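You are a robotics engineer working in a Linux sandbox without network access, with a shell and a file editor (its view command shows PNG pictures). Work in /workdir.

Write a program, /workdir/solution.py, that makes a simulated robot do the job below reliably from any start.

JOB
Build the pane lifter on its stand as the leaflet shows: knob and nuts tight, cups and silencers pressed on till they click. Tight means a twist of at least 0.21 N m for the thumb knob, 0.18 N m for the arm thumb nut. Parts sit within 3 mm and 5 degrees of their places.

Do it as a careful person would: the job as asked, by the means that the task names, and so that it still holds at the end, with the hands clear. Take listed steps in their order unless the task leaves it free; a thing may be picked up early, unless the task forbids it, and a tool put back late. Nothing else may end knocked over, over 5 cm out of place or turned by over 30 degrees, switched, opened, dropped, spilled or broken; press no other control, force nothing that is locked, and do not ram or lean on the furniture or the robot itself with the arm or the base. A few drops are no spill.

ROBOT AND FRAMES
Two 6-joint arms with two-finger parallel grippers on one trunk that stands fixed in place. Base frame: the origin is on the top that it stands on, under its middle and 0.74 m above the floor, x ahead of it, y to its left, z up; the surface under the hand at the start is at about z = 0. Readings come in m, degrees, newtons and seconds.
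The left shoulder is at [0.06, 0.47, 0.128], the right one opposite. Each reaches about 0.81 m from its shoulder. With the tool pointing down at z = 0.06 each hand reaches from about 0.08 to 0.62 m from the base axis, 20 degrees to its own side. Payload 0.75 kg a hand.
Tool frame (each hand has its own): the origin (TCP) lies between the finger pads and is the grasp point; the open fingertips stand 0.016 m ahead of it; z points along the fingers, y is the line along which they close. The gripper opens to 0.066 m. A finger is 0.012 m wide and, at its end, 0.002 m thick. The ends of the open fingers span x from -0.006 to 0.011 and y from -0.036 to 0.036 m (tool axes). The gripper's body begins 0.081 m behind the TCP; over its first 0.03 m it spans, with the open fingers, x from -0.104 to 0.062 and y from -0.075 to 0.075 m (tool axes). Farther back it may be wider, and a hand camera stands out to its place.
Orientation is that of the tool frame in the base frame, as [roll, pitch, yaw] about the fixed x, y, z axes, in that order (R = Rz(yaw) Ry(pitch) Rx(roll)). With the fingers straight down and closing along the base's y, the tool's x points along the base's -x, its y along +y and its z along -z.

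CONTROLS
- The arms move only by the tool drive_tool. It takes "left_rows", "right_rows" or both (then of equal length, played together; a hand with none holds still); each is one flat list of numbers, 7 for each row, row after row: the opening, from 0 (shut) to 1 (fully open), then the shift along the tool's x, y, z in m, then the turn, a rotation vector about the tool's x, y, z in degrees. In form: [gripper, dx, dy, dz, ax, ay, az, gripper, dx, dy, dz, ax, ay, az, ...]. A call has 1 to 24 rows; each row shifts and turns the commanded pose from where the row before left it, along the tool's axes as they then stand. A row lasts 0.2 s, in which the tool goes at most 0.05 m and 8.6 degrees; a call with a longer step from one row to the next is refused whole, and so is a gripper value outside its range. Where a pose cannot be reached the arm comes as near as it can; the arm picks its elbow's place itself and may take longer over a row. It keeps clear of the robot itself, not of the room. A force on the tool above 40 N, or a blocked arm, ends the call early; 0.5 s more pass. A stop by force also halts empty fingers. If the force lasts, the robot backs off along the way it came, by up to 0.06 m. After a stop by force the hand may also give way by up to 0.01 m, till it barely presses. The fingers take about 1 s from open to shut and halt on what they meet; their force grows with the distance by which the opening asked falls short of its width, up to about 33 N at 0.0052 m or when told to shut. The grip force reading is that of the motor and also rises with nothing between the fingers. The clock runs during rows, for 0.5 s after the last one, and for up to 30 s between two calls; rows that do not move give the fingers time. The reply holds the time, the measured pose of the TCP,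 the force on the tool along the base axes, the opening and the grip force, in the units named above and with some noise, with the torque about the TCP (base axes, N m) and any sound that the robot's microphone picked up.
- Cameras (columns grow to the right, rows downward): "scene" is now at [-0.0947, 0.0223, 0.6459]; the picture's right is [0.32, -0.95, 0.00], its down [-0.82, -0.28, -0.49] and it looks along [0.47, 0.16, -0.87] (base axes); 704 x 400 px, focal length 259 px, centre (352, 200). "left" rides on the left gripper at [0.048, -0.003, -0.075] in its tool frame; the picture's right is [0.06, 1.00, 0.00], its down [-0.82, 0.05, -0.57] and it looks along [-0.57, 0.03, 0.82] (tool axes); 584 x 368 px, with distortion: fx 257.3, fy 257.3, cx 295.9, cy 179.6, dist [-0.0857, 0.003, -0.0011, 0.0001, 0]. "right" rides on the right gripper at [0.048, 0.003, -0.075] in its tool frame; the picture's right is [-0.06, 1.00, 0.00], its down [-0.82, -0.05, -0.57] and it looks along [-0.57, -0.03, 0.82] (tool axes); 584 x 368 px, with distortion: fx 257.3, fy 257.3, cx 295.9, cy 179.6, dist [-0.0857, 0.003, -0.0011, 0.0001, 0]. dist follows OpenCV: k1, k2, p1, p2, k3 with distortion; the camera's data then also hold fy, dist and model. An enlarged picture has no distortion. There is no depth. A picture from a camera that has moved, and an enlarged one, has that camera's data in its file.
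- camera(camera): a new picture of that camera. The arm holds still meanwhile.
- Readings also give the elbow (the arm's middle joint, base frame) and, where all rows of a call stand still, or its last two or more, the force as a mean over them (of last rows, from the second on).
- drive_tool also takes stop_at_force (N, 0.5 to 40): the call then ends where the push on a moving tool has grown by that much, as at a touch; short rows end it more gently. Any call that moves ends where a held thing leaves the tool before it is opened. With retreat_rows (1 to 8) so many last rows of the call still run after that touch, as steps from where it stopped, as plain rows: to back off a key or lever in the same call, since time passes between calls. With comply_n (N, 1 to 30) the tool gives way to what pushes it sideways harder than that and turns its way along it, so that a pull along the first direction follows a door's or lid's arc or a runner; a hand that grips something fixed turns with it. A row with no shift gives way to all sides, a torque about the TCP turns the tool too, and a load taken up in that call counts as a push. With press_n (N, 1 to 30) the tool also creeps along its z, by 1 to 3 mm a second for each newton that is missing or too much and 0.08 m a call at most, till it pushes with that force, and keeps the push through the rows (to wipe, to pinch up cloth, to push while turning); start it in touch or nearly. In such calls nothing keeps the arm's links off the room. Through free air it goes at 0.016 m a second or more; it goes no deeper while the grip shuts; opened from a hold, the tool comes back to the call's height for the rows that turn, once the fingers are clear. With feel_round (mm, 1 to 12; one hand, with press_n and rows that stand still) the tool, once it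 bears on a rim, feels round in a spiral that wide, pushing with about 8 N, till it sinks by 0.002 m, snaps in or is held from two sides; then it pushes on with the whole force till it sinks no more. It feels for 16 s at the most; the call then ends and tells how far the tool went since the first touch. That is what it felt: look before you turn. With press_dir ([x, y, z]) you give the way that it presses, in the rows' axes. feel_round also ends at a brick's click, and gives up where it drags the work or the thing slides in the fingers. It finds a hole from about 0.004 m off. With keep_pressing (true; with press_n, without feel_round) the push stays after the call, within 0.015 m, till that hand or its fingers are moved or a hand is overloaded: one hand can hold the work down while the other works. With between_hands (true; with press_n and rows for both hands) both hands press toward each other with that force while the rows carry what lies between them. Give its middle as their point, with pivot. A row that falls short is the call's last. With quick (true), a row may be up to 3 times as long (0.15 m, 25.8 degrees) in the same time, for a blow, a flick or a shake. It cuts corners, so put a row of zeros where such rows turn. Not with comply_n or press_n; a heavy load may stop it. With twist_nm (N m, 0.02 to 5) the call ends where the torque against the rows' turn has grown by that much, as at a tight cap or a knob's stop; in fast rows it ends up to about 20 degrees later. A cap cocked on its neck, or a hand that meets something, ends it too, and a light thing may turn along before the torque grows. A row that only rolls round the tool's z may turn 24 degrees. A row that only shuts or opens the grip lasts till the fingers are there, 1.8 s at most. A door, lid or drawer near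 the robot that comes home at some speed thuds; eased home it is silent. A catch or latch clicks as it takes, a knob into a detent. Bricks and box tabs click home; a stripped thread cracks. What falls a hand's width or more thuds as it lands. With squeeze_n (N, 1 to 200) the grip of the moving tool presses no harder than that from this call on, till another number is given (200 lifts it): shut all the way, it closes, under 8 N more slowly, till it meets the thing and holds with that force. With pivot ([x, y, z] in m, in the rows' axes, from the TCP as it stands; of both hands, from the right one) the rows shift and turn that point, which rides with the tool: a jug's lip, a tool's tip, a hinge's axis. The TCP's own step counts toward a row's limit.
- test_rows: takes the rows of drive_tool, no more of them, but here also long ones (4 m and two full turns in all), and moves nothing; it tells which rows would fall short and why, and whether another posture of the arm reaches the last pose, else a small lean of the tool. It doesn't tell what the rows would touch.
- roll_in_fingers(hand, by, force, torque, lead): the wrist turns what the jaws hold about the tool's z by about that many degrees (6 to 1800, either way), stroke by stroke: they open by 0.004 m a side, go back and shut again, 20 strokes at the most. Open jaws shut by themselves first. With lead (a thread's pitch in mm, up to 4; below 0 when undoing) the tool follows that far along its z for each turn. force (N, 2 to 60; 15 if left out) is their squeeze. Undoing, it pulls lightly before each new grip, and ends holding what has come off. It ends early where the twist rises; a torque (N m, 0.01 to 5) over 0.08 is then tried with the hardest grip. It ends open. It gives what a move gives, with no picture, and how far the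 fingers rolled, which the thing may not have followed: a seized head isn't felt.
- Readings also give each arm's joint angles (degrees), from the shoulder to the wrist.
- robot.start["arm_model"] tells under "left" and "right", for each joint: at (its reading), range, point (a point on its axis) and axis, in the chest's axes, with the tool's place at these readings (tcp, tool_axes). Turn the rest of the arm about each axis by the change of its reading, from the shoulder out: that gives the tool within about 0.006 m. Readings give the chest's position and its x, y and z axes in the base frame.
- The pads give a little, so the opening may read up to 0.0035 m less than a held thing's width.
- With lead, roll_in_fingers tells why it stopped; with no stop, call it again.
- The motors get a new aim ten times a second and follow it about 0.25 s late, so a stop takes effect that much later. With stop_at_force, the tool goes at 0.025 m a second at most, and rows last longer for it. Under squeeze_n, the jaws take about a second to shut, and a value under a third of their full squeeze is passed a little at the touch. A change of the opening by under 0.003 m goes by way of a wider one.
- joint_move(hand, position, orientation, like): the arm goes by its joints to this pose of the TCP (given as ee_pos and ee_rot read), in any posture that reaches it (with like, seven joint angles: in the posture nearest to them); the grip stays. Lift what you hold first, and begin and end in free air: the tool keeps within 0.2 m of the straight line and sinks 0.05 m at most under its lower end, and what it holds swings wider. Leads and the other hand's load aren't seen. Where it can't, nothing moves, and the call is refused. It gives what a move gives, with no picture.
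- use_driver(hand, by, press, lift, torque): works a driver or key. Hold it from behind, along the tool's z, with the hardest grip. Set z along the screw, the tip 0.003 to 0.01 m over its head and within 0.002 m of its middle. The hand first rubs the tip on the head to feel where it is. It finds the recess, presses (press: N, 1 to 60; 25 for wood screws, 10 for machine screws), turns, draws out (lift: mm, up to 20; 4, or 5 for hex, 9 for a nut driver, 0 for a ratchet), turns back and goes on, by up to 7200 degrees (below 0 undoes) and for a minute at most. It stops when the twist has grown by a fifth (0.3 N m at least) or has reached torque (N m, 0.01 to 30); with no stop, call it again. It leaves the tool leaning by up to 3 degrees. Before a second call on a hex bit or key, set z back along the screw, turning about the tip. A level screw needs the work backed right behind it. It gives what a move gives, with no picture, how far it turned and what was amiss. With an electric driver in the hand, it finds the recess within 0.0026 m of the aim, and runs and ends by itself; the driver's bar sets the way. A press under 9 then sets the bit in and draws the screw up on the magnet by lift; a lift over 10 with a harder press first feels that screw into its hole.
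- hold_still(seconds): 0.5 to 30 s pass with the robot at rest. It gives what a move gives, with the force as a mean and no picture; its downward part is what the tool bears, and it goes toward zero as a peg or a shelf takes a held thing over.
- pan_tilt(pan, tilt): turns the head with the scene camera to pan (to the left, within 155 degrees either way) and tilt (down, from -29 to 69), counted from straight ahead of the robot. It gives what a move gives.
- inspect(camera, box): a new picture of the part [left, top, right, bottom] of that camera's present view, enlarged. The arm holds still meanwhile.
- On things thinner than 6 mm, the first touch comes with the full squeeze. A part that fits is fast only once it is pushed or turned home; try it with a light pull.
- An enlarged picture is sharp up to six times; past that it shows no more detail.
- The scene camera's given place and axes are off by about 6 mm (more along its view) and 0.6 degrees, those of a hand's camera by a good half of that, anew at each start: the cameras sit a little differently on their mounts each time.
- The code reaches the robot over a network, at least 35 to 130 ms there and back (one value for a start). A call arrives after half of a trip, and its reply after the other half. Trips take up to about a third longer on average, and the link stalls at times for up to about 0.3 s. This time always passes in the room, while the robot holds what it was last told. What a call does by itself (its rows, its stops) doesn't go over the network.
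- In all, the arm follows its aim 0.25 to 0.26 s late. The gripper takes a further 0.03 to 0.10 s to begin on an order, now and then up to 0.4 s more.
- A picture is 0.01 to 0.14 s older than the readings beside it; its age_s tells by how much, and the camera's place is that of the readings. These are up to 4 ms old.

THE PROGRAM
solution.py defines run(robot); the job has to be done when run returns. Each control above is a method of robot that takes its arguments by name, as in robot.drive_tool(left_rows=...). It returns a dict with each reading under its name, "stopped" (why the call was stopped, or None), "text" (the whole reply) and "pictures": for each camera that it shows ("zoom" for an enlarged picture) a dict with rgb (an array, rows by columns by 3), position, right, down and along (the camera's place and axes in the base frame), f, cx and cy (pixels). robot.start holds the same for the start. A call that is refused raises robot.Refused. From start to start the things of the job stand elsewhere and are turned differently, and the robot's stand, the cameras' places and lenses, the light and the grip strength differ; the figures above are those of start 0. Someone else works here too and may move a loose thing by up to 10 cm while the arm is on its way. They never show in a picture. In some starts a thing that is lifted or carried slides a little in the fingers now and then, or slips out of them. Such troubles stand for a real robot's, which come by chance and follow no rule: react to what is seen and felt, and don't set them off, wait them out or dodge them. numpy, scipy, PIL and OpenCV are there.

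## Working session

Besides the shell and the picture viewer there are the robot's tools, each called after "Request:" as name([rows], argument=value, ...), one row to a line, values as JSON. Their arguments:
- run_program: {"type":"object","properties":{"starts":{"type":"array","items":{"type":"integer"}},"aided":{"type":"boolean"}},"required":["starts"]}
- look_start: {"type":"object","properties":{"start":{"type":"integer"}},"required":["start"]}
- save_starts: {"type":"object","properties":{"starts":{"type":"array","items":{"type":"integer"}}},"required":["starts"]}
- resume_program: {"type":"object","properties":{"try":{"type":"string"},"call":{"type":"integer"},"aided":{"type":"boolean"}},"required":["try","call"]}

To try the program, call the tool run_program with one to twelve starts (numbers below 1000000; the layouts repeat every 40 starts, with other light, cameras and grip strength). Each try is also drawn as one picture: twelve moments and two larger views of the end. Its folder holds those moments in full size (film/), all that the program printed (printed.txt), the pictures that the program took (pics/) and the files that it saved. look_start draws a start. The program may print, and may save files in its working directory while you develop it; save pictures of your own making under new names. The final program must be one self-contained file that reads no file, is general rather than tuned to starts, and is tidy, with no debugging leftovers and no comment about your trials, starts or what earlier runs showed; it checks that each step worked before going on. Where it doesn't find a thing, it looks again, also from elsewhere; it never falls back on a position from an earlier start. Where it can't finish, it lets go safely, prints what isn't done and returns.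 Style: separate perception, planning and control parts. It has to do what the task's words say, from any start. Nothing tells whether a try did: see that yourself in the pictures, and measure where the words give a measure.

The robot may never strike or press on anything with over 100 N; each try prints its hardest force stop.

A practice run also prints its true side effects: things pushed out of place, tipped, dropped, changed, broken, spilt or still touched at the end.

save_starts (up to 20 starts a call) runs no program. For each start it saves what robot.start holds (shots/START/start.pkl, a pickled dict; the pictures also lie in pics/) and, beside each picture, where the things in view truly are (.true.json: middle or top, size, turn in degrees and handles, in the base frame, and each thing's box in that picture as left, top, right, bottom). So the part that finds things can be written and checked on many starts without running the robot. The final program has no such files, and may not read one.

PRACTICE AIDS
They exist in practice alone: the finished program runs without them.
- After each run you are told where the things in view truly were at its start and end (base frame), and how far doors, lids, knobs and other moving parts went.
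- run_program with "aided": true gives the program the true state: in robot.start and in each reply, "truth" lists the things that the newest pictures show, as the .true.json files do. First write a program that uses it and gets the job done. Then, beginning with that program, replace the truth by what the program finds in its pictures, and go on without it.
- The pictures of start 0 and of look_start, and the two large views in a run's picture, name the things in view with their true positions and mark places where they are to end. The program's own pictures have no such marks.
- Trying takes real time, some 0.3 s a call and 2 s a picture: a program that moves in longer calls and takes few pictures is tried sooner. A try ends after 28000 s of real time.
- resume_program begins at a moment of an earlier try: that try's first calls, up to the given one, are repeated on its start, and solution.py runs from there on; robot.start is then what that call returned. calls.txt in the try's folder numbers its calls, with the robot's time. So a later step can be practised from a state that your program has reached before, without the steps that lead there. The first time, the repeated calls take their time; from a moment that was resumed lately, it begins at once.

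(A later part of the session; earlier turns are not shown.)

```bash
cd /workdir; cat parts/e_plan.py
```

```text
# ======================================================================================
# Planning
# ======================================================================================

@dataclass(eq=False)
class Place:
    """Where a part belongs. Heights are counted up from its seat."""

    name: str
    kind: Kind
    base: "Place"                    # what bears the pegs or the port that it goes on
    local: np.ndarray
    entries: tuple = ()              # the heights at which it meets them
    thread: float = 0.0              # the height at which its thread begins
    twist: float = 0.0               # N m that make it tight
    clicks: bool = False
    body: Body = None                # the part that has been put there
    is_done: bool = False

    def seat(self):
        return self.base.pose() @ self.local

    def pose(self):
        return self.body.pose() if self.body else self.seat()

    def misfit(self, body):
        """How far a body lies beside the seat and above it, and by what angle it is turned from it."""
        pose = inverse(self.seat()) @ body.pose()
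        angle = max(tilt(pose), 0 if self.kind.is_round else abs(wrap(heading(pose), math.pi)))
        return np.hypot(*pose[:2, 3]), pose[2, 3], angle


def leaflet_order():
    """The stand, and the places in the order of the leaflet's steps."""
    def place(name, kind, base, x, z, *entries, **traits):
        local = flat(x * MM, 0, z * MM, 0 if kind.is_round else math.pi / 2)
        return Place(name, kind, base, local, tuple(entry * MM for entry in entries), **traits)

    sides = {"left": 1, "right": -1}
    stand = Place("stand", STAND, None, np.eye(4))
    beam = place("main beam", BEAM, stand, 0, 50, 43, 17)
    ejector = place("ejector", EJECTOR, stand, 0, 62, 31, 5)
    knob = place("thumb knob", KNOB, stand, 0, 84, 9, thread=8 * MM, twist=0.21)
    arms = [place(f"{side} cross arm", CROSS_ARM, beam, way * STUD, 12, 24, 4) for side, way in sides.items()]
    nuts = [place(f"{side} thumb nut", NUT, beam, way * STUD, 24, 12, thread=5.5 * MM, twist=0.18)
            for side, way in sides.items()]
    silencers = [place(f"{side} silencer", SILENCER, ejector, way * PORT, 12.8, 9.2, clicks=True)
                 for side, way in sides.items()]
    posts = [(f"{end} {side}", arm, way * POST) for side, arm in zip(sides, arms) for end, way in (("far", -1), ("near", 1))]
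    sleeves = [place(f"{name} sleeve", SLEEVE, arm, x, 15.7, 34.3) for name, arm, x in posts]
    cups = [place(f"{name} cup", CUP, arm, x, 40, 10, clicks=True) for name, arm, x in posts]
    return stand, [beam, ejector, knob, *arms, *nuts, *silencers, *sleeves, *cups]


def downward(yaw, lean=0.0):
    """The axes of a tool that points down with its x away from a heading, then leans toward that heading."""
    return about_z(yaw) @ about_y(math.pi - lean)


def in_fingers(kind, pose):
    """A part's pose in the tool frame once the fingers have centred and squared it."""
    axes = about_y(math.atan2(pose[0, 2], pose[2, 2]))
    return frame(apply(pose, kind.grip_point) * (1, 0, 1) - axes @ kind.grip_point, axes)


def cheapest(candidates, price):
    """Of candidates (least cost, choice), the (cost, choice) that is cheapest with its further price added."""
    best = (math.inf, None)
    for least, choice in sorted(candidates, key=lambda candidate: candidate[0]):
        if least >= best[0] - 0.03:
            break
        cost = least + price(choice)
        if cost < best[0]:
            best = (cost, choice)
    return best


class Space:
    """Points on everything that stands in the way."""

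    FAR, LINK_RADIUS = 30 * MM, 40 * MM
    SHY = 26 * MM                    # the robot keeps the gripper's body so far from itself

    def __init__(self, world, without=None, planned=()):
        things = [(body.kind, body.pose()) for body in world.bodies if body is not without and body.state != "held"]
        things += [(place.kind, place.seat()) for place in planned if place.body is None]
        self.points = np.vstack([apply(pose, kind.skin) for kind, pose in things])
        self.high = self.points[self.points[:, 2] > 70 * MM]
        self.robot = np.vstack([apply(body.pose(), body.kind.skin) for body in world.things(state="robot")])

    def around(self, shape, pose):
        return shape.distance(apply(inverse(pose), self.points), self.FAR)

    def clearance(self, arm, joints, tool, opening, load=None):
        """The room around the hand and the forearm, and around a load given as (kind, pose in the tool frame)."""
        shoulder, _, elbow, wrist = arm.linkage.chain(joints)[1][:4]
        room = min(self.around(finger_shape(opening), tool), self.around(GRIPPER_BODY, tool),
                   apply(tool, GRIPPER_BODY.corners)[:, 2].min())
        room = min(room, GRIPPER_BODY.distance(apply(inverse(tool), self.robot), self.FAR + self.SHY) - self.SHY,
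                   np.hypot(*(wrist - shoulder)[:2]) - 0.135)
        along = np.clip((self.high - wrist) @ (elbow - wrist) / arm.linkage.fore ** 2, 0, 0.8)
        gaps = np.linalg.norm(self.high - wrist - along[:, None] * (elbow - wrist), axis=1)
        room = min(room, gaps.min() - self.LINK_RADIUS)
        if load:
            shape, pose = load[0].shape, tool @ load[1]
            upper_arm = apply(inverse(pose), np.linspace(shoulder, elbow, 12))
            room = min(room, self.around(shape, pose), shape.distance(upper_arm, 0.1) - self.LINK_RADIUS)
        return room


@dataclass
class Grasp:
    arm: Arm
    body: Body
    local: np.ndarray                # the tool's pose in the body's frame
    way: np.ndarray                  # the direction from which the hand comes


@dataclass
class Delivery:
    """Where a held part goes: into its place, spun about its axis, or else onto the table."""

    pose: np.ndarray
    place: Place = None
    spin: np.ndarray = None
    rest: str = "upright"


class Planner:
    """Chooses arms, grasps, places on the table and routes. Costs are in units of about one handover."""

    LEANS = np.radians([0, 15, -15, 30, -30, 45, -45])
    TURNS = np.radians(np.arange(0, 360, 15))
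    GAP = 12 * MM                    # by so much the fingers open wider than a part
    HOVER = 45 * MM                  # the hand looks from so far above its goal
    STROKE = 158 * DEGREE            # screwing turns the last joint from minus this to this
    RANKS = {"upright": 0, "lying": 4, "edge": 4.5, "inverted": 8}      # what it costs to stand a part up from each rest

    def __init__(self, world, places):
        self.world, self.places = world, places
        self.takers = {}             # place: what mounting its part costs at best, and with which arm
        self.failures = {}           # body: the tool axes with which grasping it has failed

    def opening(self, kind):
        return round(kind.span + self.GAP, 3)

    def joints(self, arm, tool, reserve=0.0):
        """The joint angles for a pose, or None unless they keep clear of the arm's limits."""
        joints = arm.joints_for(tool)
        if not arm.linkage.allows(joints, (3 + 3 * reserve) * DEGREE) or joints[4] < (12 + 8 * reserve) * DEGREE:
            return None
        return joints if joints[2] - arm.linkage.crank > (21 + 3 * reserve) * DEGREE else None

    def eased(self, arm, tool, most=12, reserve=0.0):
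        """The pose, leaned about the fingertips by as few degrees as bring it within reach; else None."""
        tip = apply(tool, UP * FINGERTIP)
        axis = unit(np.cross(tip - arm.linkage.shoulder, UP))
        way = 1 if arm.linkage.stretch(tool) > 0.95 else -1 if tool[2, 2] > -0.9 else 0
        for lean in way * np.arange(0, most + 0.1, 0.5) if way else (0,):
            pose = turned(tool, turn(axis * lean * DEGREE), tip)
            if arm.linkage.stretch(pose) < 1.01 and self.joints(arm, pose, reserve) is not None:
                return pose
        return None

    def near(self, arm, tool):
        """The pose, eased where it has to be."""
        pose = self.eased(arm, tool)
        return tool if pose is None else pose

    def strain(self, arm, tool, care=1.0):
        """What a pose costs by its lean and, as far as care is needed, by the arm's stretch and the camera's slant."""
        lean = math.acos(max(min(-tool[2, 2], 1), -1)) / DEGREE
        slant = math.acos(max(min(-tool[2, :3] @ arm.mount[:3, 2], 1), -1)) / DEGREE
        stretch = arm.linkage.stretch(tool)
        if lean > 56 or stretch > 1.03:
            return math.inf
        return 0.3 * (lean / 30) ** 2 + care * (0.4 * (max(slant - 40, 0) / 25) ** 2 + (max(stretch - 0.93, 0) / 0.075) ** 2)

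    def crowding(self, arm, space, tools, opening, load, reserve):
        """What it costs to pass through poses by how tight they are. The load counts from the second on."""
        room = math.inf
        for index, tool in enumerate(tools):
            if tool is None:
                return math.inf
            room = min(room, space.clearance(arm, arm.joints_for(tool), tool, opening, load if index else None))
            if room < (1 + reserve) * MM:
                return math.inf
        return 1.2 * max(1 - room / (12 * MM), 0) ** 2

    def column(self, arm, tool, rises, reserve, way=UP, give=0):
        """Poses above one another. The lowest may be eased by `give` degrees, the higher ones by more."""
        return (self.eased(arm, shifted(tool, way * rise), give + rise / (6 * MM), reserve) for rise in rises)

    # Taking a part ---------------------------------------------------------------------

    def grasps(self, body):
        """All poses of the tool in which the fingers close level across the body."""
        kind, pose = body.kind, body.pose()
        if kind.is_round and abs(pose[2, 2]) > math.cos(25 * DEGREE):
            yaws = [yaw for yaw in self.TURNS if abs(about_z(yaw)[:, 1] @ pose[:3, 2]) < 0.1]
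        else:
            along = pose[:3, 2 if kind.is_round else 0]
            yaws = math.atan2(along[1], along[0]) + np.array([0, math.pi])
        return [self.grip(kind, pose, yaw, lean) for yaw in yaws for lean in self.LEANS]

    def grip(self, kind, pose, yaw, lean):
        """The tool's pose at a part, with the fingertips clear of what the part lies on."""
        axes = downward(yaw, lean)
        tool = frame(apply(pose, kind.grip_point) - axes @ (kind.pad * MM, 0, FINGERTIP - kind.bite * MM), axes)
        tips = apply(tool, [(-4 * MM, 0, FINGERTIP), (11 * MM, 0, FINGERTIP)])
        return shifted(tool, UP * max(apply(pose, kind.shape.corners)[:, 2].min() + 2.5 * MM - tips[:, 2].min(), 0))

    def take(self, body, onward, planned=()):
        """The cheapest (cost, Grasp) for a body, given what it costs to go on with it: onward(arm, pose in fingers)."""
        space, kind, candidates = Space(self.world, body, planned), body.kind, []
        for tool in self.grasps(body):
            local = inverse(body.pose()) @ tool
            held = in_fingers(kind, inverse(local))
            repeats = sum(np.trace(axes.T @ tool[:3, :3]) > 2.75 for axes in self.failures.get(body, []))
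            for arm in self.world.arms.values():
                cost = self.strain(arm, tool) + 0.7 * repeats
                if cost < math.inf:
                    candidates.append((cost + onward(arm, held), Grasp(arm, body, local, UP)))
                    if tool[2, 2] > -0.9:
                        slanted = unit(UP / 4 - tool[:3, 2])
                        candidates.append((candidates[-1][0] + 0.5, Grasp(arm, body, local, slanted)))

        return cheapest(candidates, lambda grasp: self.tightness(grasp, space, reserve=1))

    def tightness(self, grasp, space, reserve):
        """What a grasp costs by how little room the hand has on its way down and up."""
        kind, tool, held = grasp.body.kind, grasp.body.pose() @ grasp.local, inverse(grasp.local)
        if GRIPPER_BODY.distance(apply(held, kind.skin), Space.FAR) < 6 * MM:
            return math.inf
        tools = self.column(grasp.arm, tool, (0, 0.012, 0.028, self.HOVER, 0.07), reserve, grasp.way, 1 - reserve)
        return self.crowding(grasp.arm, space, tools, self.opening(kind), (kind, held), reserve)

    def is_clear(self, grasp):
        return self.tightness(grasp, Space(self.world, grasp.body), reserve=0) < math.inf

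    def fetch(self, place, bodies, aside=False):
        """The best Grasp of one of the bodies for a place, or to set one aside; None if there is none."""
        known = {}

        def onward(arm, held):
            key = (arm, round(math.atan2(held[0, 2], held[2, 2]) / (5 * DEGREE)))
            if key not in known:
                known[key] = self.deliver(arm, place, held, aside, reserve=1)[0]
            return known[key]

        def preference(cost, grasp):
            spans = [np.linalg.norm(grasp.body.grip_point() - arm.linkage.shoulder) for arm in self.world.arms.values()]
            return cost - 0.2 * max(spans) + 2 * max(1.25 - grasp.body.score, 0)

        options = [option for option in (self.take(body, onward) for body in bodies) if option[1]]
        return min(options, key=lambda option: preference(*option))[1] if options else None

    def is_in_the_way(self, body):
        """Whether the parts mounted before it would leave the hand too little room to take a body."""
        last = max(index for index, place in enumerate(self.places) if place.kind is body.kind)
        gaps = [cKDTree(apply(place.seat(), place.kind.skin)).query(apply(body.pose(), body.kind.skin))[0].min()
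                for place in self.places[:last] if place.body is None]
        if not 8 * MM < min(gaps, default=1) < 0.13:
            return min(gaps, default=1) <= 8 * MM
        later = self.take(body, lambda arm, held: 0, self.places[:last])[0]
        return later > 0.7 and later > self.take(body, lambda arm, held: 0)[0] + 0.3

    # Bringing it somewhere -------------------------------------------------------------

    def deliver(self, arm, place, held, aside=False, reserve=0):
        """The cheapest (cost, Delivery) for a part that the arm holds so."""
        if aside:
            return self.setting_down(arm, place, held, None, reserve)
        direct = self.mounting(arm, place, held, reserve)
        if direct[0] < 1:
            return direct
        further, taker = self.taker(place)
        cost, delivery = self.setting_down(arm, place, held, taker, reserve)
        return (cost + further, delivery) if cost + further + 0.3 * (1 - reserve) < direct[0] else direct

    def mounting(self, arm, place, held, reserve):
        space, seat, candidates = Space(self.world), place.seat(), []
        if place.twist and -held[2, 2] < math.cos(10 * DEGREE):
            return math.inf, None
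        out = seat[:3, 3] - arm.linkage.shoulder
        for angle in self.TURNS if place.kind.is_round else (0, math.pi):
            spin = flat(0, 0, 0, angle)
            tool = seat @ spin @ inverse(held)
            cost = self.strain(arm, shifted(tool, UP * place.entries[0]), care=2)
            if place.twist:          # the first stroke should be a whole one
                roll = wrap(math.atan2(out[1], out[0]) + math.pi - heading(tool))
                cost += max(abs(roll + self.STROKE) - 10 * DEGREE, 0) / (60 * DEGREE)
            else:                    # the camera should see what bears the part
                cost += 0.08 * (1 - tool[:2, 0] @ unit(place.base.pose()[:2, 3] - seat[:2, 3]))
            candidates.append((cost, Delivery(seat @ spin, place, spin)))

        def price(delivery):
            rises = (0, place.entries[0] / 2, place.entries[0], place.entries[0] + 0.03)
            tools = list(self.column(arm, delivery.pose @ inverse(held), rises, reserve, give=5 - reserve))
            if any(tool is None for tool in tools):
                return math.inf
            bent = np.linalg.norm(difference(delivery.pose @ inverse(held), tools[2])[3:]) / DEGREE
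            if bent > (6 if place.twist else 1.6) - reserve:
                return math.inf
            return 0.1 * bent + self.crowding(arm, space, tools, self.opening(place.kind), None, reserve) / 3

        return cheapest(candidates, price)

    def taker(self, place):
        """What it costs at best to mount a part, and the arm that can do so."""
        if place not in self.takers:
            holds = [in_fingers(place.kind, inverse(self.grip(place.kind, np.eye(4), 0, lean))) for lean in self.LEANS[:5]]
            self.takers[place] = min(((min(self.mounting(arm, place, held, 1)[0] for held in holds), arm)
                                      for arm in self.world.arms.values()), key=lambda option: option[0])
        return self.takers[place]

    def free_spots(self, arm, kind, taker, space):
        """Spots on the table with their costs and distances from the arm's shoulder, the cheapest first."""
        spots = np.mgrid[0.08:0.52:0.02, -0.4:0.41:0.02].reshape(2, -1).T
        room = cKDTree(space.points[:, :2]).query(spots)[0] - kind.span / 2
        own, other = (np.linalg.norm(spots - one.linkage.shoulder[:2], axis=1) for one in (arm, taker or arm))
        costs = np.maximum(1 - room / 0.06, 0) ** 2 + 0.3 * own + 10 * np.maximum(other - 0.52, 0)
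        costs += 10 * np.maximum(0.28 - np.minimum(own, other), 0)
        return [(spots[index], costs[index], own[index]) for index in np.argsort(costs)
                if room[index] > 0.02 and other[index] < 0.66]

    def setting_down(self, arm, place, held, taker, reserve):
        """The cheapest way onto the table, as upright as can be: for an arm that takes it again, or else aside."""
        kind, space = place.kind, Space(self.world, planned=() if taker else self.places)
        spots, candidates = self.free_spots(arm, kind, taker, space), []
        for rest, resting in kind.rests.items():
            for lying in [resting] + [resting @ flat(0, 0, 0, math.pi)] * (rest != "upright"):
                tool = lying @ inverse(held)
                if tool[2, 2] > -math.cos(56 * DEGREE) or abs(tool[2, 1]) > 0.2:
                    continue
                reach = 0.57 + arm.linkage.hand * np.hypot(*tool[:2, 2])
                for spot, cost, _ in [entry for entry in spots if entry[2] < reach][:30]:
                    for yaw in self.TURNS[::2]:
                        pose = flat(*spot, 0, yaw) @ lying
                        strain = self.strain(arm, pose @ inverse(held), care=0.2)
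                        candidates.append((1 + self.RANKS[rest] + cost + strain, Delivery(pose, rest=rest)))

        def price(delivery):
            tools = self.column(arm, delivery.pose @ inverse(held), (0, 0, 0.02, self.HOVER), reserve)
            return self.crowding(arm, space, tools, self.opening(kind), (kind, held), reserve)

        return cheapest(candidates, price)

    # Moving through free air -----------------------------------------------------------

    def at_radius(self, arm, tool, least, most):
        """The pose shifted toward or away from the arm's shoulder till it lies within these distances of it."""
        out = (tool[:3, 3] - arm.linkage.shoulder) * (1, 1, 0)
        return shifted(tool, unit(out) * np.clip(np.linalg.norm(out), least, most) - out)

    def within_reach(self, arm, tool):
        """The joint angles for a pose, or for the nearest that the arm reaches on the way to an easy one."""
        nearer = self.at_radius(arm, tool, 0.36, 0.36)
        upright = frame(nearer[:3, 3], turn(np.cross(tool[:3, 2], -UP)) @ tool[:3, :3])
        for easy in (nearer, upright):
            step = difference(tool, easy)
            for share in np.linspace(0, 1, int(np.linalg.norm(step * (1, 1, 1, 0.2, 0.2, 0.2)) / 0.005) + 1):
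                pose = self.eased(arm, tool @ nudge(step * share))
                if pose is not None:
                    return arm.joints_for(pose)
        return None

    def line(self, arm, start, end):
        """Joint angles along the straight line between two poses."""
        step = difference(start, end)
        count = math.ceil(max(np.linalg.norm(step[:3]) / 0.02, np.linalg.norm(step[3:]) / (7 * DEGREE), 1e-6))
        return [self.within_reach(arm, start @ nudge(step * (index + 1) / count)) for index in range(count)]

    def route(self, arm, goal):
        """The legs of the lowest clear route to a pose: up, across and down. None if there is none."""
        space, start = Space(self.world), arm.tool()
        load = arm.held and (arm.held.kind, arm.held.local)
        lowest = max(start[2, 3], goal[2, 3]) if np.linalg.norm(start[:3, 3] - goal[:3, 3]) < 0.15 else 0.08
        heights = [lowest] + [height for height in (0.12, 0.16, 0.19, 0.22, 0.26, 0.31) if height > lowest]
        best = (3 * MM, None)
        for height in heights:
            for radii in ((0, 1), (0.3, 0.46), (0.34, 0.36)):
                tops = [shifted(pose, UP * max(height - pose[2, 3], 0)) for pose in (start, goal)]
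                across = self.crossing(arm, tops, radii, height)
                if across is None:
                    continue
                room = math.inf
                for joints in across[::-1]:
                    room = min(room, space.clearance(arm, joints, arm.tool(joints), round(arm.width, 3), load))
                    if room <= best[0]:
                        break
                legs = [self.line(arm, start, tops[0]), across, self.line(arm, tops[1], goal)]
                if room > best[0] and all(joints is not None for leg in legs for joints in leg):
                    best = (room, [leg for leg in legs if len(leg) > 1 or leg is legs[2]])
                if best[0] > 18 * MM:
                    return best[1]
        return best[1]

    def crossing(self, arm, ends, radii, height):
        """Joint angles from one pose to the other, by the joints, no lower than a height and between two radii."""
        stations = [ends[0], *(self.at_radius(arm, end, *radii) for end in ends), ends[1]]
        stations = [self.within_reach(arm, station) for station in stations]
        if any(station is None for station in stations):
            return None
        path = stations[:1]
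        for start, end in zip(stations, stations[1:]):
            change = difference(arm.tool(start), arm.tool(end))
            count = math.ceil(max(np.linalg.norm(change[:3]) / 0.033, np.abs(end - start).max() / (7 * DEGREE)))
            for share in (np.arange(count) + 1) / max(count, 1):
                tool = arm.tool(start + share * (end - start))
                path.append(self.within_reach(arm, shifted(tool, UP * max(height - tool[2, 3], 0))))
        return None if any(joints is None for joints in path) else path

    def parking(self, arm):
        return frame(arm.linkage.shoulder * (1, 1, 0) + (0.26, 0, 0.3), downward(0))

    def viewpoint(self, arm, point, roll, distance=0.23):
        """A pose with a clear view of a point, the hand rolled by an angle from its usual stance, or None."""
        out = point - arm.linkage.shoulder
        space = Space(self.world)
        for lean in np.radians([0, 20] if np.hypot(*out[:2]) < 0.45 else [20, 0]):
            axes = downward(math.atan2(out[1], out[0]), lean) @ about_z(roll)
            joints = self.within_reach(arm, frame(point - axes @ (arm.mount[:3, 3] + (-distance / 3, 0, distance)), axes))
            if joints is not None and space.clearance(arm, joints, arm.tool(joints), FULL_OPENING) > 25 * MM:
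                return arm.tool(joints)
        return None
```

```bash
cd /workdir; cat parts/d_world.py; cat parts/b_models.py
```

```text
# ======================================================================================
# Perception: where everything is
# ======================================================================================

class Node:
    """A frame whose pose on its parent is known only roughly."""

    size = 6

    def __init__(self, parent, local):
        self.parent, self.local = parent, local

    def pose(self):
        return self.local if self.parent is None else self.parent.pose() @ self.local

    def twists(self):
        """How the frame moves, in the base frame, with each of its unknowns."""
        return adjoint(self.pose())

    def correct(self, step):
        self.local = self.local @ nudge(step)


class Joints(Node):
    """An arm's joints: each truly stands off its reading by an offset, and gives way under the arm's weight."""

    size = 12

    def __init__(self, parent, linkage, readings):
        super().__init__(parent, None)
        self.linkage, self.errors = linkage, np.zeros(12)
        self.set(readings)

    def set(self, readings):
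        self.readings, self.load = readings, self.linkage.weight(readings)
        self.correct(0)

    def hidden(self, load):
        return self.errors[:6] + self.errors[6:] * load

    def correct(self, step):
        self.errors += step
        self.local, self.points, self.axes = self.linkage.chain(self.readings + self.hidden(self.load))

    def twists(self):
        twists = adjoint(self.parent.pose()) @ np.r_[np.cross(self.points, self.axes).T, self.axes.T]
        return np.c_[twists, twists * self.load]


class Body(Node):
    """A thing. Its state is loose, held, mounted, fixed or robot."""

    def __init__(self, kind, parent, local, state, rest="upright"):
        super().__init__(parent, local)
        self.kind, self.state, self.rest = kind, state, rest
        self.score = self.detail = 0.0      # how well it was recognised, and in how many pixels to the metre

    def middle(self):
        return apply(self.pose(), self.kind.middle)

    def grip_point(self):
        return apply(self.pose(), self.kind.grip_point)


class Estimate:
    """An extended Kalman filter over the unknowns of all nodes."""

    MODEL_ERROR = scatter(0.15, 0.15)

    def __init__(self):
        self.priors, self.spans, self.covariance = {}, {}, np.zeros((0, 0))

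    def add(self, node, covariance):
        count = len(self.covariance)
        self.priors[node], self.spans[node] = covariance, slice(count, count + node.size)
        self.covariance = np.pad(self.covariance, (0, node.size))
        self.loosen(node, covariance)
        return node

    def remove(self, node):
        span, start = self.spans.pop(node), 0
        del self.priors[node]
        self.covariance = np.delete(np.delete(self.covariance, span, 0), span, 1)
        for other in self.spans:
            self.spans[other], start = slice(start, start + other.size), start + other.size

    def loosen(self, node, covariance, keep=1.0):
        span = self.spans[node]
        self.covariance[span] *= keep
        self.covariance[:, span] *= keep
        self.covariance[span, span] += covariance

    def restart(self):
        """Keeps the present values, but with the first uncertainty."""
        for node, covariance in self.priors.items():
            self.loosen(node, covariance, keep=0.0)

    def expect(self, body, camera):
        """The body's pose as the camera should see it, its covariance, and its slopes by the unknowns."""
        slopes = np.zeros((6, len(self.covariance)))
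        for node, sign in ((body, 1), (camera, -1)):
            while node is not None:
                slopes[:, self.spans[node]] += sign * node.twists()
                node = node.parent
        slopes = adjoint(inverse(body.pose())) @ slopes
        return inverse(camera.pose()) @ body.pose(), slopes @ self.covariance @ slopes.T + self.MODEL_ERROR, slopes

    def update(self, body, camera, match):
        expected, covariance, slopes = self.expect(body, camera)
        prior = np.linalg.inv(covariance)
        after = np.linalg.inv(prior + match.information)
        gain = self.covariance @ slopes.T @ prior
        step = gain @ after @ (match.pull + match.information @ difference(expected, match.pose))
        goal = expected @ nudge(slopes @ step)
        for _ in range(2):
            for node, span in self.spans.items():
                node.correct(step[span])
            step = gain @ difference(inverse(camera.pose()) @ body.pose(), goal)
        self.covariance -= gain @ (covariance - after) @ gain.T
        self.covariance = (self.covariance + self.covariance.T) / 2


class Arm:
    """What is known of one arm. Joint angles are always those that the robot reads."""

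    SWAY = scatter(0.35, 0.12)      # what the model of the joints leaves unexplained in any one posture

    def __init__(self, side, start, estimate):
        self.side, self.estimate = side, estimate
        self.linkage = Linkage(start["arm_model"][side], np.array(start["chest position"]))
        tool = self.read_pose(start)
        self.mount = inverse(tool) @ camera_pose(start["pictures"][side])
        self.width = start[side + "_gripper_width"]
        self.held = None
        self.pictured = self.linkage.inverse(tool)
        errors = np.diag(np.radians([2.0] * 6 + [0, 0.1, 0.1, 0.3, 0.3, 0]) ** 2)
        self.base = estimate.add(Node(None, np.eye(4)), scatter(4, 0.3, self.linkage.shoulder))
        self.joints = estimate.add(Joints(self.base, self.linkage, self.pictured), errors)
        self.sway = estimate.add(Node(self.joints, np.eye(4)), self.SWAY)
        self.camera = estimate.add(Node(self.sway, self.mount), scatter(3, 0.4))
        self.fingers = estimate.add(Node(self.sway, np.eye(4)), scatter(0.8, 0.2))

    def read_pose(self, reply):
        axes = Rotation.from_euler("xyz", reply[self.side + "_ee_rot"], degrees=True).as_matrix()
        return frame(reply[self.side + "_ee_pos"], axes)

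    def take(self, reply):
        joints = self.linkage.from_readings(reply[self.side + "_joint angles"])
        self.joints.set(self.linkage.refined(joints, self.read_pose(reply)))
        self.width = reply[self.side + "_gripper_width"]

    def aim(self, given_pose):
        """Makes ready for a picture of the hand's camera."""
        joints = self.linkage.inverse(given_pose @ inverse(self.mount))
        if joints is not None and np.abs(joints - self.joints.readings).max() < 90 * DEGREE:
            self.joints.set(joints)
        keep = 0.95 * math.exp(-np.linalg.norm(self.joints.readings - self.pictured) / 0.6)
        self.estimate.loosen(self.sway, (1 - keep ** 2) * self.SWAY, keep)
        self.sway.local = nudge(keep * difference(np.eye(4), self.sway.local))
        self.pictured = self.joints.readings

    @property
    def readings(self):
        return self.joints.readings

    def finger_shape(self):
        return finger_shape(round(self.width, 4))

    def tool(self, joints=None):
        """Where the fingers truly are, now or at other joint angles."""
        if joints is None:
            return self.fingers.pose()
        true = joints + self.joints.hidden(self.linkage.weight(joints))
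        return self.base.local @ self.linkage.forward(true) @ self.sway.local @ self.fingers.local

    def joints_for(self, tool):
        """The joint angles that put the fingers at a pose, or None."""
        true = self.linkage.inverse(inverse(self.base.local) @ tool @ inverse(self.sway.local @ self.fingers.local))
        return None if true is None else true - self.joints.hidden(self.linkage.weight(true))


class World:
    """The arms, the cameras and the things, as all pictures so far show them."""

    GOOD = 0.5                       # the least share of a thing's edges that a picture has to show
    ON_TABLE = ((60, 60, 0.1), (0.1, 0.1, 15))

    def __init__(self, start):
        self.estimate = Estimate()
        self.arms = {side: Arm(side, start, self.estimate) for side in ("left", "right")}
        self.head = self.estimate.add(Node(None, np.eye(4)), scatter(0.5, 0.05))
        self.scene = self.estimate.add(Node(self.head, np.eye(4)), scatter(np.array([6, 6, 10]), 0.7))
        self.bodies, self.history = [], []
        self.add(Body(POLE, None, np.eye(4), "robot"), np.zeros((6, 6)))
        for arm in self.arms.values():
            self.add(Body(ARM_BASE, None, flat(*arm.linkage.shoulder[:2]), "robot"), np.zeros((6, 6)))

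    def add(self, body, covariance):
        self.bodies.append(body)
        return self.estimate.add(body, covariance)

    def forget(self, body):
        for child in [other for other in self.bodies if other.parent is body]:
            self.forget(child)
        for arm in self.arms.values():
            arm.held = None if arm.held is body else arm.held
        self.bodies.remove(body)
        self.estimate.remove(body)

    def move(self, body, parent, local, state, covariance):
        """Puts a body on another parent; what was known of its place no longer counts."""
        body.parent, body.local, body.state = parent, local, state
        self.estimate.loosen(body, covariance, keep=0.0)
        for arm in self.arms.values():
            arm.held = body if parent is arm.fingers else None if arm.held is body else arm.held

    def unsettle(self, body):
        """Allows that a loose thing has been pushed a little, or lies askew."""
        self.estimate.loosen(body, scatter(4, 7, body.kind.middle))
        body.detail = 0.0

    def things(self, kind=None, state=None):
        return [body for body in self.bodies if kind in (None, body.kind) and state in (None, body.state)]

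    def within_reach(self, point):
        spans = [np.linalg.norm(point[:2] - arm.linkage.shoulder[:2]) for arm in self.arms.values()]
        return min(spans) < 0.74 and point[0] > -0.2

    def aim(self, given_pose, arm):
        """The camera node for a picture of an arm's camera, or of the scene camera."""
        if arm is not None:
            arm.aim(given_pose)
            return arm.camera
        self.head.local = given_pose
        self.estimate.loosen(self.head, self.estimate.priors[self.head], keep=0.0)
        return self.scene

    def screens(self, arm, without=()):
        """What may hide anything from the camera of an arm, or from the scene camera, as (shape, pose, margin)."""
        to_camera = inverse((arm.camera if arm else self.scene).pose())
        screens = [(arm.finger_shape(), to_camera @ arm.tool(), 0.8 * MM)] if arm else []
        return screens + [(body.kind.shape, to_camera @ body.pose(), 1.0 * MM if body.state == "held" else -0.4 * MM)
                          for body in self.bodies if body not in without]

    def observe(self, view, arm=None):
        """Corrects the estimate by a picture. Returns the match of each body that it shows."""
        camera = self.aim(view.given_pose, arm)
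        found = {}
        if arm and arm.held is None and arm.width > 25 * MM:
            match = Matcher(view, arm.finger_shape()).fit(*self.estimate.expect(arm.fingers, camera)[:2])
            if match and match.quality > 0.6:
                self.estimate.update(arm.fingers, camera, match)
                found[arm.fingers] = match
        for body in self.in_sight(view, arm, camera):
            matcher = Matcher(view, body.kind.shape, self.screens(arm, [body]))
            expected, covariance, _ = self.estimate.expect(body, camera)
            match = matcher.fit(expected, covariance)
            if self.is_shown(matcher, body.kind, match):
                self.estimate.update(body, camera, match)
                found[body] = match
            elif body.state == "loose" and self.is_gone(matcher, body.kind, match, expected, covariance):
                self.forget(body)
        if self.history is not None:
            self.history.append((view.given_pose, arm, arm and arm.readings, found))
        return found

    def in_sight(self, view, arm, camera):
        """The bodies that are worth a fit, those that fill most of the picture first."""
        to_camera, sizes = inverse(camera.pose()), {}
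        for body in self.bodies:
            points = apply(to_camera @ body.pose(), body.kind.core)
            size = body.kind.radius * view.focal / np.linalg.norm(points.mean(0)) * view.contains(points).mean()
            if body.state == "held":
                size = 1000 * (arm is not None and body is arm.held)
            if body.state != "robot" and body.kind is not LEAFLET and size > 7:
                sizes[body] = size
        return sorted(sizes, key=lambda body: -sizes[body])

    def is_shown(self, matcher, kind, match):
        if match is None or match.quality < self.GOOD:
            return False
        share = matcher.share(matcher.view.colours[kind.colour], match.pose, kind.core)
        return share is None or share > (0.4 if match.quality < 0.7 else 0.1)

    def is_gone(self, matcher, kind, match, expected, covariance):
        """Whether the picture plainly shows bare table where a thing should be."""
        large = kind.radius * matcher.view.focal > 11 * np.linalg.norm(expected[:3, 3])
        known = np.trace(covariance[:2, :2]) < (kind.radius / 2) ** 2
        bare = (matcher.share(matcher.view.table, expected, kind.core) or 0) > 0.8
        return large and known and bare and match is not None and match.quality < 0.3

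    def discover(self, view, arm=None, kinds=KINDS):
        """Adds the things that an observed picture newly shows, and names anew the small ones that it shows better."""
        camera = arm.camera if arm else self.scene

        def detail(point):
            return view.focal / np.linalg.norm(point - camera.pose()[:3, 3])

        doubtful = [body for body in self.things(state="loose")
                    if (body.kind.is_round or body.rest != "upright") and detail(body.middle()) > 1.25 * body.detail]
        finder = Finder(view, camera.pose(), self.screens(arm, doubtful))
        kinds = [kind for kind in kinds if kind.count or not self.things(kind)]
        for sighting in filter(None, [finder.find_leaflet()] if kinds == [LEAFLET] else finder.find(kinds, self.within_reach)):
            kind, body = sighting.kind, None
            middle = apply(sighting.pose, kind.middle)
            for other in doubtful:
                if other in self.bodies and np.linalg.norm(other.middle() - middle) < 0.8 * max(kind.radius, other.kind.radius):
                    if (other.kind, other.rest) == (kind, sighting.rest):
                        body = other
                    else:
                        self.forget(other)
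            if body is None:
                body = Body(kind, None, sighting.pose, "loose" if kind.count else "fixed", sighting.rest)
                self.add(body, table_scatter(kind.rests[body.rest], *self.ON_TABLE))
                self.estimate.update(body, camera, sighting.match)
                if self.history is not None:
                    self.history[-1][3][body] = sighting.match
            body.score, body.detail = sighting.score, detail(middle)

    def settle(self):
        """Goes through the first pictures again, now that the arms' large errors are known."""
        for _ in range(2):
            self.estimate.restart()
            for given_pose, arm, readings, found in self.history:
                if arm:
                    arm.joints.set(readings)
                camera = self.aim(given_pose, arm)
                for body, match in found.items():
                    if body in self.estimate.spans:
                        self.estimate.update(body, camera, match)
        self.history = None
# ======================================================================================
# Models of the parts, the furniture and the gripper (mm, z up from the underside)
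# ======================================================================================

@dataclass(eq=False)
class Kind:
    name: str
    shape: Shape
    colour: str
    painted: int                     # so many of the shape's first solids have that colour
    shade: tuple = (-9.0, 9.0)       # range of its brightness, as a logarithm of the table's
    count: int = 0                   # so many belong to the lifter
    is_round: bool = False
    grip_height: float = 0.0         # where on its axis the fingers hold it
    bite: float = 0.0                # how far the fingertips go past that point
    grip_width: float = 0.0
    pad: float = 3.5                 # where along the tool's x the pads hold it
    weight: float = 0.0              # in newtons, where it matters
    rests: dict = field(default_factory=lambda: {"upright": np.eye(4)})

    def __post_init__(self):
        self.middle = np.mean([solid.middle for solid in self.shape.solids[:self.painted]], axis=0)
        self.radius = np.linalg.norm(self.shape.corners - self.middle, axis=1).max()
        self.grip_point = UP * self.grip_height * MM
        self.width = self.grip_width * MM
        self.span = 2 * self.shape.corners[:, 1].max()
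        self.skin = self.shape.skin(5 * MM if self.count else max(6 * MM, self.radius / 11))
        inside = np.vstack([solid.middle + 0.6 * (solid.skin(self.radius / 3) - solid.middle)
                            for solid in self.shape.solids[:self.painted]])
        self.core = inside[::len(inside) // 60 + 1]

    def may_rest(self, **turns):
        """Adds other ways to lie on the table, each a rotation vector in degrees."""
        for name, vector in turns.items():
            pose = frame(axes=turn(np.radians(vector)))
            foot = apply(pose, self.middle) * (1, 1, 0) + UP * apply(pose, self.shape.corners)[:, 2].min()
            self.rests[name] = shifted(pose, -foot)
        return self


def stand_shape():
    shape = Shape().box(-59.8, 59.8, -74.8, 74.8, 0, 6.9)
    shape.outline([(-54, -40.6, 6.9), (-39.3, -40.6, 6.9), (-39.3, 40.6, 6.9), (-54, 40.6, 6.9)])
    shape.cone(0, 0, 6.9, 34, 20, rims=(False, False), sides=False).cone(0, 0, 34, 49.4, 34)
    shape.cone(0, 0, 49.4, 92.6, 3.6, rims=(False, False))
    for side in (-1, 1):
        shape.cone(0, 22 * side, 49.4, 64, 2.4, rims=(False, False))
        for end in (-1, 1):
            shape.ring(47.4 * end, 62.5 * side, 8.3, 4.8).ring(47.4 * end, 62.5 * side, 8.3, 2)
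    return shape


def beam_shape():
    shape = Shape().box(-117.8, 117.8, -16, 16, 0, 11.7).ring(0, 0, 11.7, 4.45)
    for end in (-1, 1):
        shape.ring(22 * end, 0, 11.7, 2.9).cone(STUD * end, 0, 11.7, 36, 2.7, rims=(False, True))
        for near, far in ((78, 84.5), (111.4, 117.8)):
            shape.box(near * end, far * end, -16, 16, 11.7, 15.3, foot=False)
    return shape


def ejector_shape():
    shape = Shape().box(-52.9, 52.9, -15.9, 15.9, 0, 22).ring(0, 0, 22, 4.4)
    for end in (-1, 1):
        shape.ring(22.1 * end, 0, 22, 2.95).ring(PORT * end, 0, 22, 4.17)
    return shape


def cross_arm_shape():
    shape = Shape().box(-72.9, 72.9, -12, 12, 0, 11.5).ring(0, 0, 11.5, 3.3)
    for end in (-1, 1):
        shape.cone(POST * end, 0, 11.5, 14.8, 8.9, sides=False).cone(POST * end, 0, 14.8, 50, 3.85, rims=(False, True))
    return shape


def thumb_shape(radius, height, hub, neck, bore):
    shape = Shape().cone(0, 0, neck, height, radius).cone(0, 0, 0, neck, hub, rims=(True, False))
    return shape.ring(0, 0, height, bore).ring(0, 0, 0, bore)


def silencer_shape():
    shape = Shape().cone(0, 0, 9.2, 30, 7.9, rims=(True, False)).cone(0, 0, 0, 9.2, 3.9, rims=(True, False))
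    return shape.cone(0, 0, 30, 31, 7.9, 6.9, rims=(True, False), sides=False)


def cup_shape():
    shape = Shape().cone(0, 0, 19.5, 29.5, 10.4, 19.8, rims=(False, False))
    shape.cone(0, 0, 29.5, 31, 19.8, rims=(False, True), sides=False)
    shape.cone(0, 0, 14.6, 19.5, 14.2, 10.4, rims=(True, False)).cone(0, 0, 12, 14.6, 10.4, 14.2, rims=(False, False))
    return shape.cone(0, 0, 0, 12, 9.9, rims=(True, False)).ring(0, 0, 0, 4.2)


def leaflet_shape():
    """A sheet that leans back from its foot on the y axis, cut in strips so that each has a height of its own."""
    shape = Shape().outline([(0, -210, 0), (0, 210, 0), (135, 210, 265), (135, -210, 265)])
    for low in np.arange(8) / 8:
        shape.hull([(135 * s + x, y, 265 * s) for s in (low, low + 1 / 8) for y in (-210, 210) for x in (0, 6)])
    return shape.hull([(135, y, z) for y in (-200, 200) for z in (0, 255)] + [(195, y, 0) for y in (-200, 200)])


@lru_cache(maxsize=32)
def finger_shape(width):
    """Both fingers in the tool frame; each section is (z, x from, x to, y from, y to), y counted from the opening."""
    sections = [(15, -0.4, 9.3, 0, 2), (-25, -15.5, 17.4, 4.2, 19.3), (-47, -25, 28, 6.5, 27), (-81, -27, 28, 8, 28)]
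    shape, half = Shape(), width / MM / 2
    for side in (-1, 1):
        for pair in zip(sections, sections[1:]):
            shape.hull([(x, side * (half + y), z) for z, *span in pair for x in span[:2] for y in span[2:]])
        shape.line((9.3, side * half, 15), (-0.4, side * half, 15))
        shape.line((-0.4, side * half, 15), (-22.7, side * (half + 6.3), -45))
        shape.line((9.3, side * (half + 2), 15), (17.4, side * (half + 19.3), -25))
    return shape


STUD, PORT, POST = 97.8, 41.2, 60.0      # mm from the middle: the beam's studs, the ejector's ports, an arm's posts
BLACK, METAL, WHITE = (-9.0, -0.75), (-0.9, 0.5), (-0.3, 9.0)
FLIP = {"inverted": (0, 180, 0)}

STAND = Kind("stand", stand_shape(), "neutral", 1, BLACK)
LEAFLET = Kind("leaflet", leaflet_shape(), "neutral", 8, WHITE)
HOLDER = Kind("holder", Shape().box(-45, 45, -15, 15, 0, 12), "neutral", 1, BLACK)
BEAM = Kind("main beam", beam_shape(), "neutral", 1, METAL, 1, False, 6, 3.5, 32, weight=1.5)
EJECTOR = Kind("ejector", ejector_shape(), "blue", 1, count=1, grip_height=10, bite=4, grip_width=32, weight=1.0)
CROSS_ARM = Kind("cross arm", cross_arm_shape(), "red", 1, count=2, grip_height=8, bite=2, grip_width=24, weight=0.7)
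KNOB = Kind("thumb knob", thumb_shape(15.8, 19, 10, 7.6, 4.1), "neutral", 1, BLACK, 1, True, 12, 3, 30.5, 1.5)
NUT = Kind("thumb nut", thumb_shape(13, 16, 9, 6.9, 3.25), "neutral", 1, METAL, 2, True, 11, 3, 24.5, 1.5)
SILENCER = Kind("silencer", silencer_shape(), "neutral", 1, WHITE, 2, True, 17, 3, 15.5)
SLEEVE = Kind("sleeve", Shape().cone(0, 0, 0, 24, 8.85).ring(0, 0, 24, 4.4).ring(0, 0, 0, 4.4), "yellow", 1,
              count=4, is_round=True, grip_height=12, bite=3, grip_width=17)
CUP = Kind("suction cup", cup_shape(), "neutral", 4, BLACK, 4, True, 30, 20, 34.5)

KNOB.may_rest(lying=(0, 52, 0), edge=(0, 90, 0), **FLIP)
NUT.may_rest(lying=(0, 60, 0), edge=(0, 90, 0), **FLIP)
SILENCER.may_rest(lying=(0, 90, 0), **FLIP)
SLEEVE.may_rest(lying=(0, 90, 0))
CUP.may_rest(lying=(0, 71, 0), **FLIP)
EJECTOR.may_rest(lying=(90, 0, 0))
CROSS_ARM.may_rest(lying=(90, 0, 0))
BEAM.may_rest(lying=(90, 0, 0))
KINDS = (STAND, HOLDER, BEAM, EJECTOR, CROSS_ARM, KNOB, NUT, SILENCER, SLEEVE, CUP)

GRIPPER_BODY = (Shape().box(-28, 28, -75, 75, -106, -81).box(38, 62, -11, 11, -92, -70).box(28, 50, -11, 11, -106, -85)
                .box(-104, -28, -28, 28, -150, -102).box(-32, 28, -28, 28, -215, -106))
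POLE = Kind("pole", Shape().cone(0, 0, 0, 16, 54).cone(0, 0, 16, 60, 42).hull(
    [(x + dx, dy, z) for x, z in ((0, 60), (-230, 400)) for dx in (-30, 30) for dy in (-30, 30)]), "neutral", 3)
ARM_BASE = Kind("arm base", Shape().cone(0, 0, 0, 20, 108).cone(0, 0, 20, 82, 72).cone(0, 0, 82, 165, 58)
                .box(-200, -60, -52, 52, 0, 62), "neutral", 4)
FINGERTIP = 15 * MM                      # the fingertips stand so far ahead of the TCP
FULL_OPENING = 66 * MM


class Linkage:
    """The kinematics of one arm: waist, shoulder, elbow and a wrist whose three axes meet in a point."""

    MASSES = np.array([0.8, 0.3, 0.5, 0.7])      # upper arm, elbow, forearm and hand, in kg

    def __init__(self, model, chest):
        real = [0, 1, 3, 4, 5, 6]
        points = np.array(model["point"])[real] + chest
        self.shoulder = points[1]
        self.upper = np.linalg.norm(points[2] - points[1])
        self.fore = np.linalg.norm(points[4] - points[2])
        self.hand = np.linalg.norm(np.add(model["tcp"], chest) - points[4])
        upper = points[2] - points[1]
        self.crank = math.atan2(np.cross(UP, upper) @ model["axis"][1], upper[2]) - math.radians(model["at"][1])
        mirror = np.sign(model["axis"][0][2])
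        self.signs = np.array([mirror, 1, 1, mirror, 1, mirror])
        self.low, self.high = np.radians(model["range"])[real].T

    def from_readings(self, degrees):
        return np.radians(np.delete(degrees, 2)) * self.signs

    def refined(self, joints, pose):
        """The joint angles that agree best with rounded readings of themselves and of the tool's pose."""
        tool, points, axes = self.chain(joints)
        weights = np.r_[np.ones(3) / (0.06 * MM), np.ones(3) / (0.03 * DEGREE)]
        slopes = weights[:, None] * (adjoint(inverse(tool)) @ np.r_[np.cross(points, axes).T, axes.T])
        stiffness = slopes.T @ slopes + np.eye(6) / (0.03 * DEGREE) ** 2
        return joints + np.linalg.solve(stiffness, slopes.T @ (weights * difference(tool, pose)))

    def to_readings(self, joints):
        return np.insert(np.degrees(joints * self.signs), 2, 0.0).tolist()

    def chain(self, joints):
        """The tool's pose, and a point on each joint's axis with that axis."""
        waist = about_z(joints[0])
        elbow = self.shoulder + self.upper * waist @ about_y(joints[1] + self.crank)[:, 2]
        forearm = waist @ about_y(joints[1] + joints[2])
        wrist = elbow + self.fore * forearm[:, 2]
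        hand = forearm @ about_z(joints[3]) @ about_y(joints[4])
        points = np.array([self.shoulder, self.shoulder, elbow, wrist, wrist, wrist])
        axes = np.array([UP, waist[:, 1], waist[:, 1], forearm[:, 2], hand[:, 1], hand[:, 2]])
        return frame(wrist + self.hand * hand[:, 2], hand @ about_z(joints[5])), points, axes

    def forward(self, joints):
        return self.chain(joints)[0]

    def stretch(self, pose):
        """How far the wrist lies from the shoulder, as a share of the arm's length."""
        return np.linalg.norm(pose[:3, 3] - self.hand * pose[:3, 2] - self.shoulder) / (self.upper + self.fore)

    def inverse(self, pose):
        """The joint angles for a pose of the tool, elbow up, or None where it lies out of reach."""
        x, y, z = pose[:3, 3] - self.hand * pose[:3, 2] - self.shoulder
        span = math.hypot(x, y, z)
        cosine = (span ** 2 - self.upper ** 2 - self.fore ** 2) / (2 * self.upper * self.fore)
        if abs(cosine) >= 1:
            return None
        bend = math.acos(cosine)
        upper = math.acos(z / span) - math.atan2(self.fore * math.sin(bend), self.upper + self.fore * cosine)
        waist = math.atan2(y, x)
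        rest = (about_z(waist) @ about_y(upper + bend)).T @ pose[:3, :3]
        return np.array([waist, upper - self.crank, bend + self.crank, math.atan2(rest[1, 2], rest[0, 2]),
                         math.acos(np.clip(rest[2, 2], -1, 1)), math.atan2(rest[2, 1], -rest[2, 0])])

    def allows(self, joints, margin=0.0):
        return joints is not None and np.all(joints > self.low + margin) and np.all(joints < self.high - margin)

    def weight(self, joints):
        """The torque of the arm's own weight about each joint."""
        pose, points, axes = self.chain(joints)
        shoulder, elbow, wrist = points[0], points[2], points[3]
        places = np.array([(shoulder + elbow) / 2, (2 * elbow + wrist) / 3, (elbow + 4 * wrist) / 5,
                           (wrist + pose[:3, 3]) / 2])
        borne = np.array([[1, 1, 1, 1]] * 2 + [[0, 1, 1, 1]] + [[0, 0, 0, 1]] * 3) * self.MASSES
        lever = borne @ places - borne.sum(1)[:, None] * points
        return 9.81 * (lever[:, 0] * axes[:, 1] - lever[:, 1] * axes[:, 0])

    def pushing(self, joints, force):
        """The torque about each joint that pushes the tool down with a force."""
        pose, points, axes = self.chain(joints)
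        return force * (np.cross(pose[:3, 3] - points, -UP) * axes).sum(1)
```

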